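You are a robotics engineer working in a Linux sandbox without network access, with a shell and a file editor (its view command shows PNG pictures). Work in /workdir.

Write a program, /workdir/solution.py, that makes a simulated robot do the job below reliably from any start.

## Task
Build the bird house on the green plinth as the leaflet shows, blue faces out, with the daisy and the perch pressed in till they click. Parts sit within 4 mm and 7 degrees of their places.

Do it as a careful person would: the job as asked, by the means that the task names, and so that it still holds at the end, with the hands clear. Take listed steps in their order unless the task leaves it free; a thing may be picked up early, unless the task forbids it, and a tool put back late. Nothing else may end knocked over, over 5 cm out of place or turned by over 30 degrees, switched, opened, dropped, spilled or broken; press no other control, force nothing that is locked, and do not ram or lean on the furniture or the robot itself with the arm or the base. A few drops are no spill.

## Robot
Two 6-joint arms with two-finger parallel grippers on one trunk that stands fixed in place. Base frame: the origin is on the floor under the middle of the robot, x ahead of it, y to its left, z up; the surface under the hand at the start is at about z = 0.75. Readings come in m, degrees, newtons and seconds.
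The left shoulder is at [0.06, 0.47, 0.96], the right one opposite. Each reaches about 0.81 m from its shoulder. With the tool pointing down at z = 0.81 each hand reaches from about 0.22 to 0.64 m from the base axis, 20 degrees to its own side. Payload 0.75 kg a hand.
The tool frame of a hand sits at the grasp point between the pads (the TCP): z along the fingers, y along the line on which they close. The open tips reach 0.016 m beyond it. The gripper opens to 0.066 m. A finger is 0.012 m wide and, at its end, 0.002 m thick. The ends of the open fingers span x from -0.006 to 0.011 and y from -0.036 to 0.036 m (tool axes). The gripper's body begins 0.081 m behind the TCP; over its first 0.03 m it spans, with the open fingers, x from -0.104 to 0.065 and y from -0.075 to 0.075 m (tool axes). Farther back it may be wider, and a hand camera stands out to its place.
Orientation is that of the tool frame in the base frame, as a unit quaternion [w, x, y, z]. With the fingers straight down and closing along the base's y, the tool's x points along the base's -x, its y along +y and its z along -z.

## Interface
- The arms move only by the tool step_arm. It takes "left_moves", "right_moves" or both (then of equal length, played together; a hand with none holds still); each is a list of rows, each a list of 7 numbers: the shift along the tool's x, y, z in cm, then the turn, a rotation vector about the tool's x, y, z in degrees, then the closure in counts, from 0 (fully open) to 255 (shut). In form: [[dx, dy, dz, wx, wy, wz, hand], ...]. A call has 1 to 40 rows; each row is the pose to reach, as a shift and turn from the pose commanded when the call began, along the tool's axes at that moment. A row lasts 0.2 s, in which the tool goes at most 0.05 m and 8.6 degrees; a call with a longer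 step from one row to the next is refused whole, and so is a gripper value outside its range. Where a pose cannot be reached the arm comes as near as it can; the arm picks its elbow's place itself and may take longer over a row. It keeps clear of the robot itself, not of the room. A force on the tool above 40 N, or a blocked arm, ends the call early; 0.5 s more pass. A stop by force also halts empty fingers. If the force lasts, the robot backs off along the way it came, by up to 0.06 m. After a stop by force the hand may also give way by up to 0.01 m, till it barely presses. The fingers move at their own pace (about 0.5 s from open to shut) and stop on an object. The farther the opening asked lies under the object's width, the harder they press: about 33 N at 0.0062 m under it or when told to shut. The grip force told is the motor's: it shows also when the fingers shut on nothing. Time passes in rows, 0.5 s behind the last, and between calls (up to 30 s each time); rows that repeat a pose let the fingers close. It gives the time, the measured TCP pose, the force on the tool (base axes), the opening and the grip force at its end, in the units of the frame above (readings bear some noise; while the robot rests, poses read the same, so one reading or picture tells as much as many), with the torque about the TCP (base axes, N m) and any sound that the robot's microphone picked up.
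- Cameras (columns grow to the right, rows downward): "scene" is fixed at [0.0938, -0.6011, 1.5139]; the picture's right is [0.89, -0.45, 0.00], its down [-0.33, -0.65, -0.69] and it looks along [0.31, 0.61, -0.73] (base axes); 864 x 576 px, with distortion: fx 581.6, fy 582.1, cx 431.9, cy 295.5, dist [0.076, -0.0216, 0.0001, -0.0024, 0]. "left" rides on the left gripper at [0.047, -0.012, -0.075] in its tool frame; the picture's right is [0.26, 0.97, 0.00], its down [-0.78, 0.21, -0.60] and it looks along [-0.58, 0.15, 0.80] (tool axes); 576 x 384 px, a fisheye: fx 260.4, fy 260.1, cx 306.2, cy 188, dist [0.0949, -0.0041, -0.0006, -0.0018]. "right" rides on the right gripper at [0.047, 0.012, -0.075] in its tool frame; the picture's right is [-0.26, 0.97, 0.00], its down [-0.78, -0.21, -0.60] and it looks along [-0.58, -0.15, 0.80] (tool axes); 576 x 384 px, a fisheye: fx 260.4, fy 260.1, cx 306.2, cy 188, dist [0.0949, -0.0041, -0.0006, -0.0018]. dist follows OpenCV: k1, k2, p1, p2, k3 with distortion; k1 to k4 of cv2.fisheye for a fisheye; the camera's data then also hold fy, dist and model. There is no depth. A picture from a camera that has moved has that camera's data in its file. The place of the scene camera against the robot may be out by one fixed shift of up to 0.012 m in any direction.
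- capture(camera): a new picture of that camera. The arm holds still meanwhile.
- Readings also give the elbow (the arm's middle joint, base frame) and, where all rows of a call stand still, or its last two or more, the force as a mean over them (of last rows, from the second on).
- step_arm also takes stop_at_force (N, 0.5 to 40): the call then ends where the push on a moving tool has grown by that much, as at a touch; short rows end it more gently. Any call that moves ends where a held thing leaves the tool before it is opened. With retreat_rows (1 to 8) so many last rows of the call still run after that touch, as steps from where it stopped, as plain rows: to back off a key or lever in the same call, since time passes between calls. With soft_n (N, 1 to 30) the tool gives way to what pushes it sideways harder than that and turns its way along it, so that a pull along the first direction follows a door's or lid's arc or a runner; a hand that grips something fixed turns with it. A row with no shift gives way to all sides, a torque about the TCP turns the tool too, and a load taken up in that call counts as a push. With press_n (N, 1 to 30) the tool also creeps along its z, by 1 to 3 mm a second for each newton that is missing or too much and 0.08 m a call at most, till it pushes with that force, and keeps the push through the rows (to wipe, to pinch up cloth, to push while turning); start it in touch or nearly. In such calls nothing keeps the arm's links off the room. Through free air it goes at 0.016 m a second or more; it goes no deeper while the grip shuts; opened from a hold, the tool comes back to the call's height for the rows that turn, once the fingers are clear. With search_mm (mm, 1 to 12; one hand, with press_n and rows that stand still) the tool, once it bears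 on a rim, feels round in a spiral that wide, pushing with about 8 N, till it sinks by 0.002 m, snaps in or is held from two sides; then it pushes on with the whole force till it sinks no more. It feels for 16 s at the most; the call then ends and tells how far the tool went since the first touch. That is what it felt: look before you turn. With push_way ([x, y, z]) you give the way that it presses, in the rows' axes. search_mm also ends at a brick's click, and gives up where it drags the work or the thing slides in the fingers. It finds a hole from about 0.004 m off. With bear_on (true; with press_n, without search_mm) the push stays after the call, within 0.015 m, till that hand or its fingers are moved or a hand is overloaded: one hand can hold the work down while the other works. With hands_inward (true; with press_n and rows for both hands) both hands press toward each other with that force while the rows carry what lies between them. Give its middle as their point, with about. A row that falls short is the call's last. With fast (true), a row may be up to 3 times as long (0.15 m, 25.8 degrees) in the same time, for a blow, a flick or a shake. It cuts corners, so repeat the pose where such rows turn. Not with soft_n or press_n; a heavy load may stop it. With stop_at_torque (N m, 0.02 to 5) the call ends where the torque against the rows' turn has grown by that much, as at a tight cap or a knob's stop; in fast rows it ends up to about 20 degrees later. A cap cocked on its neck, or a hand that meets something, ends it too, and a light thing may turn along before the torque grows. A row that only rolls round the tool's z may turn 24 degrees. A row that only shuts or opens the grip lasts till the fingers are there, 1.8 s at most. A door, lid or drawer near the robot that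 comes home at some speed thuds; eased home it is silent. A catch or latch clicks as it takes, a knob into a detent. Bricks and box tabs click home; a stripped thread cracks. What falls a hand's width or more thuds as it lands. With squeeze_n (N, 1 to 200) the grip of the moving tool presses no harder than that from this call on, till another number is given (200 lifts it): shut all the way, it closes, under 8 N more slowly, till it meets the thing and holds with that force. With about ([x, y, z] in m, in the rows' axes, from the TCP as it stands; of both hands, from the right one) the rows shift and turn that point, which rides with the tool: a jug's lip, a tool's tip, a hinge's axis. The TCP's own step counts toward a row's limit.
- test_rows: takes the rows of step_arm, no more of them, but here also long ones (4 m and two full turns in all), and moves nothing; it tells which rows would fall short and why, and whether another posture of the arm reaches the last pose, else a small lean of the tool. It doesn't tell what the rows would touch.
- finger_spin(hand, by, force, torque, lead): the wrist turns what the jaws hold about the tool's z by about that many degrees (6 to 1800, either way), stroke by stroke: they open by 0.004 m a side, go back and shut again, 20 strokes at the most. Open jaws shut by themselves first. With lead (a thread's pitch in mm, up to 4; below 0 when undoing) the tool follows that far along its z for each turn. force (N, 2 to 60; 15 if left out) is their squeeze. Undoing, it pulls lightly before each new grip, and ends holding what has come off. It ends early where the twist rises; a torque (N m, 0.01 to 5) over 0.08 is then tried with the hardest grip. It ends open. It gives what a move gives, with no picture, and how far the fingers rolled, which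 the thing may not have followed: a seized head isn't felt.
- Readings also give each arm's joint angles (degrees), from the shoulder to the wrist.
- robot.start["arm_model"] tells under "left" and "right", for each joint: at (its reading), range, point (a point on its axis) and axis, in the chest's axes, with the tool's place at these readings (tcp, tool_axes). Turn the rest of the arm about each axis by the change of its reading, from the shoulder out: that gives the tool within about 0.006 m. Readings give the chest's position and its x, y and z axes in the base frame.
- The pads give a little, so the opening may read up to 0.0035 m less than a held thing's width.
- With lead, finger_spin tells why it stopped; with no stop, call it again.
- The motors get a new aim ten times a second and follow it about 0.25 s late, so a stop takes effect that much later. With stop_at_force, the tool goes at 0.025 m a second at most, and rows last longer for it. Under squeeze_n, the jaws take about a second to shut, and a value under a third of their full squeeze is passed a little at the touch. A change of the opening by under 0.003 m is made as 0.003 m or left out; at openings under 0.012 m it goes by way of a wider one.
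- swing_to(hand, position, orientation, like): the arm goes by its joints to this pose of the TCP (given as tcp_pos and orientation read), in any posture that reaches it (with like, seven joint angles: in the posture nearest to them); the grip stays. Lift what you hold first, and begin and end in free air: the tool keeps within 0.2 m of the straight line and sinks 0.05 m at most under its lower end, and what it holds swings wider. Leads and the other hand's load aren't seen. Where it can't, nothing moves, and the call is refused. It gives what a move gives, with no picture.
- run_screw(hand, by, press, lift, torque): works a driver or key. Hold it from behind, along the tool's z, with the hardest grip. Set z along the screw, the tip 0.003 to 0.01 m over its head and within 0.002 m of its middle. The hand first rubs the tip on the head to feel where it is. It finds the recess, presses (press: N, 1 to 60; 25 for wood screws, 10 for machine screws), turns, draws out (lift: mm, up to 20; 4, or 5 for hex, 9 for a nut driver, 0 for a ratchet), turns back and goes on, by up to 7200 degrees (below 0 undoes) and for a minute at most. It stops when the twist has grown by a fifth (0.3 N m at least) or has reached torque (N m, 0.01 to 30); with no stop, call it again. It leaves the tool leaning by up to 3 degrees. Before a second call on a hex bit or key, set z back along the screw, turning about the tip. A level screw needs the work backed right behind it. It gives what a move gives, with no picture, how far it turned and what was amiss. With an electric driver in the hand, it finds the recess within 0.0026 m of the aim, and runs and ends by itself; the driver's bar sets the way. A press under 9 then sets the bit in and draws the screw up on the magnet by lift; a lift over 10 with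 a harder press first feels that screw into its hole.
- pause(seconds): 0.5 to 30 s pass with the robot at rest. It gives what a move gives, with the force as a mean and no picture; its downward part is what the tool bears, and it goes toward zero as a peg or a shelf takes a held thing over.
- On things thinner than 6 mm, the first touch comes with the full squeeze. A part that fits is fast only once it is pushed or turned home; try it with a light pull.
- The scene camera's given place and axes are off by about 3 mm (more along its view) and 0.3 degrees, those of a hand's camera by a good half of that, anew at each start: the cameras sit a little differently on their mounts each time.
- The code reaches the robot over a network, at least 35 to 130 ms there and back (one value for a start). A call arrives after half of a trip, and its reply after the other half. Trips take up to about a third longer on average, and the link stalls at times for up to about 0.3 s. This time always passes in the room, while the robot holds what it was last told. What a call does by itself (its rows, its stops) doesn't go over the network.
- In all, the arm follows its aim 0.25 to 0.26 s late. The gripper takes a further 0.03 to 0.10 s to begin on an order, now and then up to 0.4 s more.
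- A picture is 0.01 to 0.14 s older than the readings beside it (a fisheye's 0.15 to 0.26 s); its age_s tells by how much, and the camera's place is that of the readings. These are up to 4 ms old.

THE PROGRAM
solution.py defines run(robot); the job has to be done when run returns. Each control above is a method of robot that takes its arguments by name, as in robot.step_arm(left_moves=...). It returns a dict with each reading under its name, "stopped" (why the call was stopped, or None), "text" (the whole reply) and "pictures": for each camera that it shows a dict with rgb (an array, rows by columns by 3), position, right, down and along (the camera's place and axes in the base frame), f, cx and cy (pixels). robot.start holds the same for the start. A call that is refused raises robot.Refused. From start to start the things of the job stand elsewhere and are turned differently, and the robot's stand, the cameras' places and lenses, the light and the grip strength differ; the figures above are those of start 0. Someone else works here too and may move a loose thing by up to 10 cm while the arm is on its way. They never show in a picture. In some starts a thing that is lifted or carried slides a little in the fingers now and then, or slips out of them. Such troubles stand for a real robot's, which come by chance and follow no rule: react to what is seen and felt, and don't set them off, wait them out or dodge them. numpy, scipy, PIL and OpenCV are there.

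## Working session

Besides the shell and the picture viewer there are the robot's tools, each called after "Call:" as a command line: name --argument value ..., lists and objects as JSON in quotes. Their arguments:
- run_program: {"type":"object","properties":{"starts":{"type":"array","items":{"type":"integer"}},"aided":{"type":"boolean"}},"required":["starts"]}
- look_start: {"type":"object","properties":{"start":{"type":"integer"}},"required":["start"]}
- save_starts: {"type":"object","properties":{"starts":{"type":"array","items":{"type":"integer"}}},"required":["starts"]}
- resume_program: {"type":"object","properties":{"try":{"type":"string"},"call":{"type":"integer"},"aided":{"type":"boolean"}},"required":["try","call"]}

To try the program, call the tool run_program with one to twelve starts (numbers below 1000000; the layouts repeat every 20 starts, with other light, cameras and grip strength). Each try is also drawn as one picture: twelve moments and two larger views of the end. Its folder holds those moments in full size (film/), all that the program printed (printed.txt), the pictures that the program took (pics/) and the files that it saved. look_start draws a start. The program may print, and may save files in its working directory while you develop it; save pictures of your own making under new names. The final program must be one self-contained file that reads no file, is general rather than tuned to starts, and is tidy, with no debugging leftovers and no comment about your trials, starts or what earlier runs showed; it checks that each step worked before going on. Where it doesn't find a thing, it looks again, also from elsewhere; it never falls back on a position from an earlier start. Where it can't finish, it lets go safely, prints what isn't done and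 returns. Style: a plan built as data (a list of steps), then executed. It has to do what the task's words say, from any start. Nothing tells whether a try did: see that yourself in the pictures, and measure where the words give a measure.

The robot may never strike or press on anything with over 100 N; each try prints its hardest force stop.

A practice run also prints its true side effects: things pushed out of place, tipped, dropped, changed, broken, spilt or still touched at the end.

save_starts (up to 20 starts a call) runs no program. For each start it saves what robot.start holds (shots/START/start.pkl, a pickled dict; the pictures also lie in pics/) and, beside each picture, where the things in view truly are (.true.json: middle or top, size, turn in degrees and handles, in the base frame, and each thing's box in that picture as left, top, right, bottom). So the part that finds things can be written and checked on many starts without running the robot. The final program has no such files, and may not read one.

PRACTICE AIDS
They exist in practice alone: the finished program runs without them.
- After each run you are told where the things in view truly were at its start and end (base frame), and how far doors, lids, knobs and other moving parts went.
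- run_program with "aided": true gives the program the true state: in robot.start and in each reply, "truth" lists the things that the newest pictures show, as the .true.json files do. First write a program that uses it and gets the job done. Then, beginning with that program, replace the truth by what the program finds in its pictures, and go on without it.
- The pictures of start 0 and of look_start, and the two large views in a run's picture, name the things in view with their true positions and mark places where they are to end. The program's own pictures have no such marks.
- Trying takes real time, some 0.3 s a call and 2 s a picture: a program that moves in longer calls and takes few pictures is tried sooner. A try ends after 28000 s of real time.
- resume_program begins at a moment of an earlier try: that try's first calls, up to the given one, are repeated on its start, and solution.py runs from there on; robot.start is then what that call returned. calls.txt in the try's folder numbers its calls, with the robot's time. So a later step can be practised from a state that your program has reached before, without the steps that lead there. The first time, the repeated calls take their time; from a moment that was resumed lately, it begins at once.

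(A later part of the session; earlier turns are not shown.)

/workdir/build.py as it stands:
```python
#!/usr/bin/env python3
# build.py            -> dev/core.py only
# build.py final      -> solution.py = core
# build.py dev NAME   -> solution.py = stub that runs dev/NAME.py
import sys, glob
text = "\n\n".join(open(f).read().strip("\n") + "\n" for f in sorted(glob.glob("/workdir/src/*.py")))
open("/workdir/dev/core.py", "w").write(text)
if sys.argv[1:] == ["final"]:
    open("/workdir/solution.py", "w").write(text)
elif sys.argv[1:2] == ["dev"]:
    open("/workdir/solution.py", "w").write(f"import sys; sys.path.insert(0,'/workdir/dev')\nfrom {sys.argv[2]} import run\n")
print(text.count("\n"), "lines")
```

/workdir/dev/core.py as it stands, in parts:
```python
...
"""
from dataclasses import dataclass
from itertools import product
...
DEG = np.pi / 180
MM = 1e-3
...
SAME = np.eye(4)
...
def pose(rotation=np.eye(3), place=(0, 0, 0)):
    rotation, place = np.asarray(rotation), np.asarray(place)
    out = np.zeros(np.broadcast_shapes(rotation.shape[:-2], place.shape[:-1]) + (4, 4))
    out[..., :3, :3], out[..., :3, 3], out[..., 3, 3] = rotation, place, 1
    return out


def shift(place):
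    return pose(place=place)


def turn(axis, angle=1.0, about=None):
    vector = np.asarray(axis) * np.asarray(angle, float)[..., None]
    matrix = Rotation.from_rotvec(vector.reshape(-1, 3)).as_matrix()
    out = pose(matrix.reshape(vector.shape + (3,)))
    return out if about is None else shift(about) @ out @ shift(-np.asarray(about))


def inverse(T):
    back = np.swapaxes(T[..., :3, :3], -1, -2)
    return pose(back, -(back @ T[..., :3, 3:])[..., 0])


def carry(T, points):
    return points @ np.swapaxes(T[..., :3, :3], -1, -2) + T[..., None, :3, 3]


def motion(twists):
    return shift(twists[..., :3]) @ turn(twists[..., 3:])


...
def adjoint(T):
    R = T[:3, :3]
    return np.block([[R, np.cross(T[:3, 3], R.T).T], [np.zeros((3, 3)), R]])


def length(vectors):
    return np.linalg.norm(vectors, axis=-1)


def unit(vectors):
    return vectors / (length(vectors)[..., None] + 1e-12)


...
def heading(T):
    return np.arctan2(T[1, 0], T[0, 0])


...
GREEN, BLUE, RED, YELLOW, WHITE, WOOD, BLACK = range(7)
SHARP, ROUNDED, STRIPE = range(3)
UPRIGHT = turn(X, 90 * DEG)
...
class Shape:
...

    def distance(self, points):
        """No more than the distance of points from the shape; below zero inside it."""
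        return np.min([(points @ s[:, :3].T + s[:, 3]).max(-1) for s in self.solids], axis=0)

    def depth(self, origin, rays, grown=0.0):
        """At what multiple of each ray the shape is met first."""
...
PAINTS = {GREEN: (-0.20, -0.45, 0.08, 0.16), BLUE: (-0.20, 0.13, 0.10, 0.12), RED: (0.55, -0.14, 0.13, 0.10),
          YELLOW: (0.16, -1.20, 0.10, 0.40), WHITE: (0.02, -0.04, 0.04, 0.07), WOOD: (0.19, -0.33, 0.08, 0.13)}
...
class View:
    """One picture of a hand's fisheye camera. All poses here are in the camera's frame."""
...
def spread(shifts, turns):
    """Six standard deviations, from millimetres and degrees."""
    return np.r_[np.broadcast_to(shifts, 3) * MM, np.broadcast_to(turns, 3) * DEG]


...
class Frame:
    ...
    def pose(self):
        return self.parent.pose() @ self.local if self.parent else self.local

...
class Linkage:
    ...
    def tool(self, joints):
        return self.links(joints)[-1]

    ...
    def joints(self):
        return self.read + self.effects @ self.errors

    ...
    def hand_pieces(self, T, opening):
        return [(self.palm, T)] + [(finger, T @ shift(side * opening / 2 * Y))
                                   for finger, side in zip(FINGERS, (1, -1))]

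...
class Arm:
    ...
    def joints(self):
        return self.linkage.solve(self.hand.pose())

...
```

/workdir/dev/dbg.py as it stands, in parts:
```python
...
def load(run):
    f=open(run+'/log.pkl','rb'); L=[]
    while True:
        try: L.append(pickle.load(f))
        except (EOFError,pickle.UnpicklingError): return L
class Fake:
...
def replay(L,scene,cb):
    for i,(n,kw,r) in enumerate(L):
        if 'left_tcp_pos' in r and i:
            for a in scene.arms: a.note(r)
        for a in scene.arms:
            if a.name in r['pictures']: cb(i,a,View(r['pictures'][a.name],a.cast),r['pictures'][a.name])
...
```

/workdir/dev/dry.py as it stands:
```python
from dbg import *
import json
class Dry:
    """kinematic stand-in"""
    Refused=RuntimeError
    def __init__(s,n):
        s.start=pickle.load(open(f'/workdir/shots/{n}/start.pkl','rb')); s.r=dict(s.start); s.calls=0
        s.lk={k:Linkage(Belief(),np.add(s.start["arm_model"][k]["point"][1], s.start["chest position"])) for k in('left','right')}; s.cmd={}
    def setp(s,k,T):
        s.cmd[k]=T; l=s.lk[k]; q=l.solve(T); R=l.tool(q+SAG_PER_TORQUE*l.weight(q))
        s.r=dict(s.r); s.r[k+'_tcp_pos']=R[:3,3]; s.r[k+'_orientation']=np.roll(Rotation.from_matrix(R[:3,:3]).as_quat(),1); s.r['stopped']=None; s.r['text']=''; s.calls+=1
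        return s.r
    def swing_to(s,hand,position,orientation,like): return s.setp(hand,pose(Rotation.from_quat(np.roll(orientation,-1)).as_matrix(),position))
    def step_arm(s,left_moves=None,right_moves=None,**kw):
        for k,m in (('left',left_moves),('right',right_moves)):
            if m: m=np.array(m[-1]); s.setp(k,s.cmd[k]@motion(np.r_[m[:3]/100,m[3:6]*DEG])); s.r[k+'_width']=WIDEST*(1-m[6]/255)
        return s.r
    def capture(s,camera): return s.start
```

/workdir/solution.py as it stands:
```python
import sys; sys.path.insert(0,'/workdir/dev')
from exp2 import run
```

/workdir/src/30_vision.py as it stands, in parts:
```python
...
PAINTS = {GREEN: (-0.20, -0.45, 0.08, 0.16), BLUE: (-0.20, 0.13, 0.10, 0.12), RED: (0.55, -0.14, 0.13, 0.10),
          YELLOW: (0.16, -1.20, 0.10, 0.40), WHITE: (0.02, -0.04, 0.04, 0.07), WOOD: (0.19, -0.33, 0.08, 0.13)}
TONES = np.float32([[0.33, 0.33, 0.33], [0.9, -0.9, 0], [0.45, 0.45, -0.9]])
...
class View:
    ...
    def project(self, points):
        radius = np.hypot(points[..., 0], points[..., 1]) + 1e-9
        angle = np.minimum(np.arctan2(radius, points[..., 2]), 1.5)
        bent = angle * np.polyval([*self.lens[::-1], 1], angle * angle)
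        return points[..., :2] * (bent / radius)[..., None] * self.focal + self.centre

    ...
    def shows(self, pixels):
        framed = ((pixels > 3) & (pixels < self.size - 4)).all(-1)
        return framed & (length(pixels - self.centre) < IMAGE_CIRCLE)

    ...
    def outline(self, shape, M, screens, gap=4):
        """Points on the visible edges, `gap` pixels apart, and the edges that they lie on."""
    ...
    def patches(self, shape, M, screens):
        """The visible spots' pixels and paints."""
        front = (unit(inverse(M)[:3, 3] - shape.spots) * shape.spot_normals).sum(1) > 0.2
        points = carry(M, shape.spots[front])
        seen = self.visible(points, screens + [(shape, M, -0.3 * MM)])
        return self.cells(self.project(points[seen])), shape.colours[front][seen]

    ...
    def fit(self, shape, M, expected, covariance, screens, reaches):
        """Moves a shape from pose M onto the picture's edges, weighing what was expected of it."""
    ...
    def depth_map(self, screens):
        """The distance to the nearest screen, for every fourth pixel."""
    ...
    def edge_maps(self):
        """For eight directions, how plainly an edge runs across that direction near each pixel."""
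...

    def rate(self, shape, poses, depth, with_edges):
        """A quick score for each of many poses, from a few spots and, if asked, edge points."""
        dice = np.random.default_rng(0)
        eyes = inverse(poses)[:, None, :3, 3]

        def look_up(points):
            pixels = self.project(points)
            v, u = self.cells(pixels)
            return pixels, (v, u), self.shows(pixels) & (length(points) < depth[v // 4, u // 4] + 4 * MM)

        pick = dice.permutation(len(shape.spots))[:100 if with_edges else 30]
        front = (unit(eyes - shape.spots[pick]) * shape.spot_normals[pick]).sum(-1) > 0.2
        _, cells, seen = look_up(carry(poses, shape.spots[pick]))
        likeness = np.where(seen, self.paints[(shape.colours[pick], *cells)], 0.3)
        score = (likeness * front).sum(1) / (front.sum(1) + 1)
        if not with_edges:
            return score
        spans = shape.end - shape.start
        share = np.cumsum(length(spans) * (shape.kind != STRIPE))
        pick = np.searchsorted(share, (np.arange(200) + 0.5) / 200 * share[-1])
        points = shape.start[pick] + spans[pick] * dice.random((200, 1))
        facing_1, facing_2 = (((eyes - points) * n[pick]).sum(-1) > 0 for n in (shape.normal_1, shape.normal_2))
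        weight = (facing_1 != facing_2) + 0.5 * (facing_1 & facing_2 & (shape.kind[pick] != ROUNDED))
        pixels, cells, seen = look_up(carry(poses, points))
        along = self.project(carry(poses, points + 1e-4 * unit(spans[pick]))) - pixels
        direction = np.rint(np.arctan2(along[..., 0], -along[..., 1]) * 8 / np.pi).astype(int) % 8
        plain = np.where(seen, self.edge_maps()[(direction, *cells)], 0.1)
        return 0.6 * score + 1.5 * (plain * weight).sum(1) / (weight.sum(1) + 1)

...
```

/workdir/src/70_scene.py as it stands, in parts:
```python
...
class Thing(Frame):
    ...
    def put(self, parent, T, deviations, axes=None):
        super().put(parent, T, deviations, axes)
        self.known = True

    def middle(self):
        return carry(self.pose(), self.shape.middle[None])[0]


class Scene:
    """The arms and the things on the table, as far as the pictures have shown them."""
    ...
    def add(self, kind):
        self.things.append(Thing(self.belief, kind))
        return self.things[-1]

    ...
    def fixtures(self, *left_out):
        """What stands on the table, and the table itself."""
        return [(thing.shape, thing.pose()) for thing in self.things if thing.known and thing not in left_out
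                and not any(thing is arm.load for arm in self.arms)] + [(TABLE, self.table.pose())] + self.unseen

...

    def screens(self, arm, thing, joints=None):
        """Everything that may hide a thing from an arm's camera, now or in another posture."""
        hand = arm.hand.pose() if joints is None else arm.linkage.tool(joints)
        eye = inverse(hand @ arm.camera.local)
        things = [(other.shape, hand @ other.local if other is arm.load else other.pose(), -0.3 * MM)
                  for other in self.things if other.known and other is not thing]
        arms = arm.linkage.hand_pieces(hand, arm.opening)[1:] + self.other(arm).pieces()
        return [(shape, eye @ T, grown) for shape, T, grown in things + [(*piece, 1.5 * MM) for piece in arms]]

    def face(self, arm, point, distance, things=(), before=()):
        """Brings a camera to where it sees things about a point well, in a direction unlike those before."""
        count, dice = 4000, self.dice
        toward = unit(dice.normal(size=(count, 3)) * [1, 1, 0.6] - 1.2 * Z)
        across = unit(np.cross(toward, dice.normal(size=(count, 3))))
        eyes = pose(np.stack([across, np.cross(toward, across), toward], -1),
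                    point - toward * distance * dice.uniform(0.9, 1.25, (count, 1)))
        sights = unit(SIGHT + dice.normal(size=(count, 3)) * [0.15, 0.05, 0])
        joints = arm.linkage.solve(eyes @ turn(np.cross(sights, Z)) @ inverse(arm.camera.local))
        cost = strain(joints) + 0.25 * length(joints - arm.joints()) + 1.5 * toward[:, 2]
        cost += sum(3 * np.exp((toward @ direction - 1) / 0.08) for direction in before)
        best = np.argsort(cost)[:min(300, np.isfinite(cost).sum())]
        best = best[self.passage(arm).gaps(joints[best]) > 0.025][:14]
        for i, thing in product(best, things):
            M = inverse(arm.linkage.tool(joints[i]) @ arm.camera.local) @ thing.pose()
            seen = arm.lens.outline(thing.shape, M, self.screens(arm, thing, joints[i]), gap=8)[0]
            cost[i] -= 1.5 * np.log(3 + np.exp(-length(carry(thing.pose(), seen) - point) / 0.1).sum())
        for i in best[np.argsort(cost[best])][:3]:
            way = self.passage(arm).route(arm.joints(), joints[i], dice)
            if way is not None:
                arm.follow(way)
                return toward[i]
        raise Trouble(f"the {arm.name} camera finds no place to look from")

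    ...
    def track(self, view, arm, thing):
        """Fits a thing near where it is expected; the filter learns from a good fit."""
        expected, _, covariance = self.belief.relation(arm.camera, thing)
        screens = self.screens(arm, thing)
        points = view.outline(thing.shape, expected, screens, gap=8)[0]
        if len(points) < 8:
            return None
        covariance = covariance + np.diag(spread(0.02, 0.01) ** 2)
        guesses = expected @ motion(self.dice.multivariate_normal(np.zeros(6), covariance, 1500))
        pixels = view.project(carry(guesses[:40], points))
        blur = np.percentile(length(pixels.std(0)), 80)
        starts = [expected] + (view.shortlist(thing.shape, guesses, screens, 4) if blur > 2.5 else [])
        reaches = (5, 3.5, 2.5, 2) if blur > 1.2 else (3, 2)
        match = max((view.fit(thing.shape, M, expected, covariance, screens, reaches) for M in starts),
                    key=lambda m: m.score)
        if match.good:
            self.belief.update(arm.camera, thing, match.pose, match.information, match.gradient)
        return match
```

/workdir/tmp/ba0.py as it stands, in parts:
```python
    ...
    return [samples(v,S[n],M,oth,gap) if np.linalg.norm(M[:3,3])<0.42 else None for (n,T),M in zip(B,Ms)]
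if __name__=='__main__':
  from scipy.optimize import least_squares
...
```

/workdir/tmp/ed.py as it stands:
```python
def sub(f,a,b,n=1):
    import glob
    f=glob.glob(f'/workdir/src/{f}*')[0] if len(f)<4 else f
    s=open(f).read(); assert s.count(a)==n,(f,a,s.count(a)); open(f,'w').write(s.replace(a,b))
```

View /workdir/tmp/o.png

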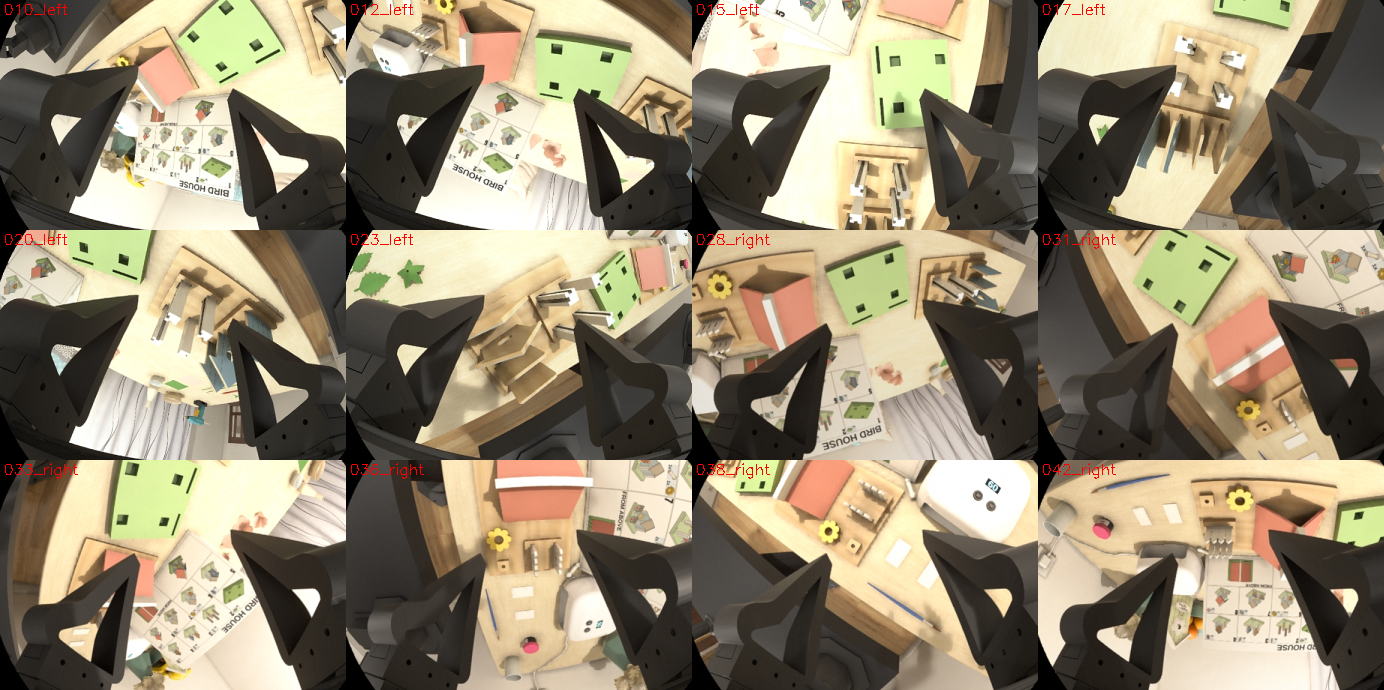

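```bash
cd /workdir
python3 - <<'E'
import sys; sys.path.insert(0,'tmp')
from ed import sub
s=open('src/30_vision.py').read()
i=s.index('    def rate(')
s=s[:i]+'''    def rate(self, shape, poses, depth, spots, marks):
        """A quick score for each of many poses, from so many spots and so many edge points."""
        dice = np.random.default_rng(0)
        poses = np.float32(poses)
        eyes = np.float32(inverse(poses)[:, None, :3, 3])

        def look_up(points):
            pixels = self.project(points)
            v, u = self.cells(pixels)
            return pixels, (v, u), self.shows(pixels) & (length(points) < depth[v // 4, u // 4] + 4 * MM)

        pick = dice.permutation(len(shape.spots))[:spots]
        front = (unit(eyes - shape.spots[pick]) * shape.spot_normals[pick]).sum(-1) > 0.2
        _, cells, seen = look_up(carry(poses, shape.spots[pick]))
        likeness = np.where(seen, self.paints[(shape.colours[pick], *cells)], 0.3)
        score = ((likeness * front).sum(1) + 0.3) / (front.sum(1) + 1)
        if not marks:
            return score
        spans = shape.end - shape.start
        share = np.cumsum(length(spans) * (shape.kind != STRIPE))
        pick = np.searchsorted(share, (np.arange(marks) + 0.5) / marks * share[-1])
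        points = shape.start[pick] + spans[pick] * dice.random((marks, 1))
        facing_1, facing_2 = (((eyes - points) * n[pick]).sum(-1) > 0 for n in (shape.normal_1, shape.normal_2))
        weight = (facing_1 != facing_2) + 0.5 * (facing_1 & facing_2 & (shape.kind[pick] != ROUNDED))
        pixels, cells, seen = look_up(carry(poses, points))
        along = self.project(carry(poses, points + 1e-4 * unit(spans[pick]))) - pixels
        direction = np.rint(np.arctan2(along[..., 0], -along[..., 1]) * 8 / np.pi).astype(int) % 8
        plain = np.where(seen, self.edge_maps()[(direction, *cells)], 0.1)
        return 0.6 * score + 1.5 * (plain * weight).sum(1) / (weight.sum(1) + 1)


def shortlist(shape, poses, sights, count, scatter=None):
    """The best few of many poses, unlike one another. A sight is (view, base in camera, screens).

    Scatter takes poses and gives others near them, for the best ones to be bettered.
    """
    depths = [view.depth_map(screens) for view, _, screens in sights]

    def best(poses, kept, *effort):
        scores = [sum(view.rate(shape, eye @ chunk, depth, *effort) for (view, eye, _), depth in zip(sights, depths))
                  for chunk in np.array_split(poses, len(poses) // 2000 + 1)]
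        return poses[np.argsort(-np.concatenate(scores))[:kept]]

    def unlike(poses, count):
        corners = carry(poses, shape.middle + 0.6 * shape.radius * np.r_[np.eye(3), -np.eye(3)])
        chosen = []
        while len(poses) and len(chosen) < count:
            chosen.append(poses[0])
            other = length(corners - corners[0]).max(1) > 0.003 + 0.06 * shape.radius
            poses, corners = poses[other], corners[other]
        return np.array(chosen)

    for kept, *effort in ((15000, 12, 0), (1500, 40, 40)):
        poses = best(poses, kept, *effort) if len(poses) > kept else poses
    poses = best(poses, 1500, 100, 200)
    for leaders in (40, 15) if scatter else ():
        poses = unlike(poses, leaders)
        poses = best(np.r_[poses, scatter(np.repeat(poses, 1200 // leaders, 0))], 1500, 100, 200)
    return unlike(poses, count)
'''
open('src/30_vision.py','w').write(s)
sub('30',"WHITE: (0.02, -0.04, 0.04, 0.07)","WHITE: (0.05, -0.10, 0.07, 0.12)")
sub('20','''    def distance(self, points):''','''    def joined(self, members):
        """This shape together with others, which are (shape, pose) pairs."""
        whole, members = copy(self), [(self, SAME), *members]
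        for name in ("start", "end", "spots", "skin"):
            setattr(whole, name, np.concatenate([carry(T, getattr(s, name)) for s, T in members]))
        for name in ("normal_1", "normal_2", "spot_normals"):
            setattr(whole, name, np.concatenate([getattr(s, name) @ T[:3, :3].T for s, T in members]))
        for name in ("kind", "colours"):
            setattr(whole, name, np.concatenate([getattr(s, name) for s, _ in members]))
        whole.solids = [planes @ inverse(T) for s, T in members for planes in s.solids]
        whole.radius = length(whole.skin - whole.middle).max()
        return whole

    def distance(self, points):''')
sub('00','from dataclasses','from copy import copy\nfrom dataclasses')
sub('70','view.shortlist(thing.shape, guesses, screens, 4) if','[*shortlist(thing.shape, guesses, [(view, SAME, screens)], 4)] if')
E
cat > src/72_search.py <<'E'
# -------------------------------------------------------------------------------- looking for things

def lying(height, *turns):
    return [shift(height * MM * Z) @ T for T in turns]


FACE_UP, FACE_DOWN = turn(X, -90 * DEG), UPRIGHT
# How each kind of thing can rest on a level surface, and after how many degrees it looks the same.
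RESTS = {
    "roof": ([SAME], 180),
    "daisy": ([SAME, *lying(17, turn(X, np.pi))], 45),
    "perch": (lying(7.7, UPRIGHT), 360),
    "post": ([SAME, *lying(11, *UPRIGHT @ turn(Z, np.arange(4) * 90 * DEG))], 360),
    **{kind: (lying(3, FACE_UP, FACE_DOWN), 360) for kind in ("wall", "plain gable", "drilled gable", "fence")},
}


def resting_poses(scene, thing, shape, centre, reach):
    """The ways in which a thing may rest within reach of a centre, and how far off the best may be."""
    rests, period = RESTS.get(thing.kind, ([SAME], 360))
    step = 0.003 + 0.06 * shape.radius
    xy = centre[:2] + np.array([*product(*(np.arange(-r, r, step) for r in np.broadcast_to(reach, 2)))])
    places = np.c_[xy, np.full(len(xy), scene.table.pose()[2, 3])]
    if thing.kind in RESTS:
        tops = np.zeros(len(xy))
        for other, T in scene.fixtures(thing):
            heights = np.arange(1, 40, 2) * MM
            inside = other.distance(carry(inverse(T), places[:, None] + heights[:, None] * Z)) < 0
            tops = np.maximum(tops, (inside * (heights + MM)).max(1))
        places = (places + tops[:, None] * Z)[tops < 0.035]
    turns = turn(Z, np.arange(0, period, min(15, step / shape.radius / DEG * 1.5)) * DEG)
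    centred = [shift(-carry(T, shape.middle[None])[0] * [1, 1, 0]) @ T for T in rests]
    poses = shift(places)[:, None] @ (turns[:, None] @ np.array(centred)).reshape(-1, 4, 4)
    loose = thing.kind in RESTS and shape.radius < 0.08
    return poses.reshape(-1, 4, 4), spread([step / MM / 2] * 2 + [3 * loose], [8 * loose] * 2 + [0.6 * step / shape.radius / DEG])


def search(scene, thing, album, centre, reach, shape=None):
    """Looks for a thing at rest in several pictures at once. Tells whether it was found."""
    shape = shape or thing.shape
    thing.known = False
    poses, deviations = resting_poses(scene, thing, shape, centre, reach)
    sights = [(view, eye, [(s, eye @ T, grown) for s, T, grown in scene.in_sight(thing) + hands])
              for view, eye, hands in album]

    def scatter(poses):
        middles = carry(poses, shape.middle[None])[:, 0]
        steps = motion(scene.dice.normal(size=(len(poses), 6)) * deviations)
        return shift(middles) @ steps @ shift(-middles) @ poses

    def borne_out(T):
        about = adjoint(inverse(T) @ shift(carry(T, shape.middle[None])[0]))
        covariance = about * np.square(deviations + spread(2, 0.7)) @ about.T
        matches = [view.fit(shape, eye @ T, eye @ T, covariance, screens, (6, 4, 2.5, 2)) for view, eye, screens in sights]
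        return sum(m.score for m in matches), [(m, inverse(s[1]) @ m.pose) for m, s in zip(matches, sights) if m.good], T

    score, found, T = max(map(borne_out, shortlist(shape, poses, sights, 5, scatter)), key=lambda result: result[0])
    return score, found, T
E
python3 - <<'E'
import sys; sys.path.insert(0,'tmp')
from ed import sub
s=open('src/70_scene.py').read()
i=s.index('    def screens('); j=s.index('    def face(')
s=s[:i]+'''    def in_sight(self, *left_out):
        """The known things as screens: (shape, pose, by how much it is grown)."""
        return [(thing.shape, thing.pose(), -0.3 * MM) for thing in self.things if thing.known and thing not in left_out]

    def hands_in_sight(self, arm, hand):
        pieces = arm.linkage.hand_pieces(hand, arm.opening)[1:] + self.other(arm).pieces()
        return [(shape, T, 1.5 * MM) for shape, T in pieces]

    def screens(self, arm, thing, hand=None):
        """Everything that may hide a thing from an arm's camera, now or from another pose of the hand."""
        hand = arm.hand.pose() if hand is None else hand
        screens = self.in_sight(thing, arm.load) + self.hands_in_sight(arm, hand)
        if arm.load not in (None, thing):
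            screens.append((arm.load.shape, hand @ arm.load.local, -0.3 * MM))
        eye = inverse(hand @ arm.camera.local)
        return [(shape, eye @ T, grown) for shape, T, grown in screens]

'''+s[j:]
open('src/70_scene.py','w').write(s)
sub('70','''            M = inverse(arm.linkage.tool(joints[i]) @ arm.camera.local) @ thing.pose()
            seen = arm.lens.outline(thing.shape, M, self.screens(arm, thing, joints[i]), gap=8)[0]''','''            hand = arm.linkage.tool(joints[i])
            M = inverse(hand @ arm.camera.local) @ thing.pose()
            seen = arm.lens.outline(thing.shape, M, self.screens(arm, thing, hand), gap=8)[0]''')
E
./build.py; cat > tmp/t7.py <<'E'
import sys; sys.path.insert(0,'dev')
from dbg import *
import time
for n in (2,4,6,10,13,18):
    L=load(f'runs/013_start{n}'); sc=Scene(Fake(L[0][2])); sc.unseen=[]; pl=sc.add('plinth'); album=[]
    def cb(i,a,v,pic):
        if i<6: return
        br=v.rgb.min(-1)>90; br&=v.rgb.max(-1)<250
        med=np.median(v.hues[br],0)
        t=time.time()
        sight=(v,inverse(a.camera.pose()),sc.hands_in_sight(a,a.hand.pose()))
        s=''
        if not pl.known:
            score,found,T=search(sc,pl,[sight],np.array([.42,0]),.2)
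            s=f'search {score:.1f} {T[:3,3]} {heading(T)/DEG:.0f} {[(m.edges,round(m.edge_share,2)) for m,_ in found]}'
            pl.put(sc.table,T,spread([30,30,.05],[.02,.02,6]))
        m=sc.track(v,a,pl)
        if m:
            cells,_=v.patches(pl.shape,m.pose,sc.screens(a,pl)); h=np.median(v.hues[cells],0) if len(cells[0]) else 0
            s+=f' {m.edges} {m.edge_share:.2f} {m.colour_share:.2f} hue {h} med {med} {pl.pose()[:3,3]*1e3} {heading(pl.pose())/DEG:.1f}'
        print(n,i,a.name[0],s,f'{time.time()-t:.1f}s')
    replay(L,sc,cb)
    if n==4: break
E
python3 tmp/t7.py
```

```text
1145 lines
2 8 l search 10.2 [0.39 0.06 0.75] 108 [(241, np.float64(0.98))] 241 0.98 0.81 hue [-0.12 -0.39] med [ 0.05 -0.17] [403.39  52.37 750.05] 109.0 1.2s
2 10 l  225 1.00 0.79 hue [-0.13 -0.4 ] med [ 0.05 -0.2 ] [404.52  53.19 748.93] 109.3 0.2s
2 12 l  216 1.00 0.67 hue [-0.09 -0.36] med [ 0.08 -0.22] [406.71  51.52 748.2 ] 109.0 0.3s
2 14 l  98 0.94 0.70 hue [-0.12 -0.42] med [ 0.05 -0.19] [406.69  51.66 748.12] 109.1 0.2s
2 16 l  167 0.97 0.77 hue [-0.13 -0.4 ] med [ 0.05 -0.16] [406.1   51.29 747.81] 109.0 0.0s
2 18 l  194 0.86 0.70 hue [-0.13 -0.41] med [ 0.07 -0.21] [405.77  51.71 747.68] 109.0 0.0s
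2 22 r  242 1.00 0.62 hue [-0.09 -0.41] med [ 0.08 -0.19] [411.56  56.35 747.58] 109.8 0.2s
2 24 r  244 1.00 0.61 hue [-0.09 -0.42] med [ 0.09 -0.22] [408.14  53.48 747.55] 109.4 0.3s
2 26 r  244 0.99 0.62 hue [-0.09 -0.41] med [ 0.07 -0.19] [408.34  53.5  747.45] 109.4 0.3s
2 28 r  0.0s
2 30 r  94 0.89 0.62 hue [-0.1  -0.43] med [ 0.13 -0.24] [408.72  53.62 747.46] 109.5 0.0s
2 33 r  69 0.99 0.54 hue [-0.09 -0.43] med [ 0.1  -0.21] [408.74  53.55 747.52] 109.5 0.2s
4 9 l search 1.4 [ 0.38 -0.06  0.75] -93 [] 217 0.97 0.39 hue [-0.04 -0.48] med [ 0.15 -0.22] [379.56 -64.69 750.  ] -92.9 1.3s
4 11 l  275 1.00 0.39 hue [-0.03 -0.48] med [ 0.17 -0.26] [379.56 -64.69 750.  ] -92.9 0.2s
4 13 l  222 1.00 0.39 hue [-0.03 -0.47] med [ 0.19 -0.28] [379.56 -64.69 750.  ] -92.9 0.2s
4 15 l  0.0s
4 17 l  56 0.92 0.31 hue [-0.03 -0.47] med [ 0.17 -0.24] [379.56 -64.69 750.  ] -92.9 0.2s
4 19 l  129 0.79 0.31 hue [-0.03 -0.48] med [ 0.19 -0.27] [379.56 -64.69 750.  ] -92.9 0.2s
4 23 r  296 1.00 0.72 hue [-0.1  -0.42] med [ 0.11 -0.21] [397.29 -99.72 749.9 ] -91.4 0.3s
4 25 r  245 1.00 0.72 hue [-0.1  -0.43] med [ 0.11 -0.23] [ 393.84 -102.57  750.02] -91.4 0.3s
4 27 r  256 0.99 0.66 hue [-0.1  -0.45] med [ 0.1  -0.21] [ 394.46 -102.64  749.63] -90.4 0.3s
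4 29 r  109 1.00 0.70 hue [-0.09 -0.43] med [ 0.1  -0.21] [ 393.69 -102.69  749.97] -90.2 0.0s
4 31 r  146 1.00 0.61 hue [-0.1  -0.44] med [ 0.13 -0.24] [ 393.55 -103.33  750.11] -90.2 0.0s
4 34 r  192 0.99 0.60 hue [-0.1  -0.44] med [ 0.11 -0.21] [ 392.28 -102.33  750.32] -89.9 0.0s
```

```bash
cd /workdir; cat > tmp/t7.py <<'E'
import sys; sys.path.insert(0,'dev')
from dbg import *
import time, core
def calib(n):
    L=load(f'runs/013_start{n}'); sc=Scene(Fake(L[0][2])); sc.unseen=[]; pl=sc.add('plinth'); album=[]
    def cb(i,a,v,pic):
        if i<6: return
        if not pl.known:
            br=v.rgb.min(-1)>90; br&=v.rgb.max(-1)<250
            for b in sc.arms: b.cast=np.median(v.hues[br],0)-[.1,-.21]
            v=View(pic,a.cast)
            sight=(v,inverse(a.camera.pose()),sc.hands_in_sight(a,a.hand.pose()))
            score,found,T=search(sc,pl,[sight],np.array([.42,0]),.2)
            pl.put(sc.table,T,spread([30,30,.05],[.02,.02,6]))
        m=sc.track(v,a,pl)
        if m and m.edges>100:
            cells,_=v.patches(pl.shape,m.pose,sc.screens(a,pl)); a.cast=np.median(v.hues[cells],0)-PAINTS[GREEN][:2]
            if not m.good: v=View(pic,a.cast); m=sc.track(v,a,pl)
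        album.append((View(pic,a.cast),inverse(pl.pose())@a.camera.pose(),[(s,inverse(a.camera.pose())@T,g) for s,T,g in sc.hands_in_sight(a,a.hand.pose())]))
    replay(L,sc,cb)
    album=[(v,inverse(pl.pose()@E),[(s,pl.pose()@E@T,g) for s,T,g in h]) for v,E,h in album]
    return sc,album
if __name__=='__main__':
    sc,album=calib(2); ims=[]
    for k,z in ((9,.849),(10,.849),(10,.80),(10,.75),(11,.75),(9,.75)):
        v,eye,_=album[k]
        xs=np.arange(0.75,0.42,-0.001); ys=np.arange(-0.33,-0.68,-0.001)
        Pw=np.stack(np.broadcast_arrays(xs[:,None],ys[None],z),-1)
        o=cv2.remap(np.uint8(v.rgb[...,::-1]),np.float32(v.project(Pw@eye[:3,:3].T+eye[:3,3])),None,cv2.INTER_CUBIC)
        for t in range(0,350,50): o[t:t+1,::4]=(0,0,255); o[::4,t:t+1]=(0,0,255)
        cv2.putText(o,f'{k} z={z}',(3,14),0,.5,(255,0,0),1); ims.append(o)
    cv2.imwrite('tmp/o.png',np.vstack([np.hstack(ims[:3]),np.hstack(ims[3:])]))
    print([inverse(album[k][1])[:3,3] for k in (9,10,11)])
E
python3 - <<'E'
import sys; sys.path.insert(0,'tmp')
from ed import sub
sub('30','GREEN: (-0.20, -0.45, 0.08, 0.16)','GREEN: (-0.10, -0.43, 0.08, 0.16)')
E
./build.py; python3 tmp/t7.py
```

```text
1145 lines
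[array([ 0.38, -0.19,  1.11]), array([ 0.41, -0.45,  1.11]), array([ 0.18, -0.28,  1.05])]
```

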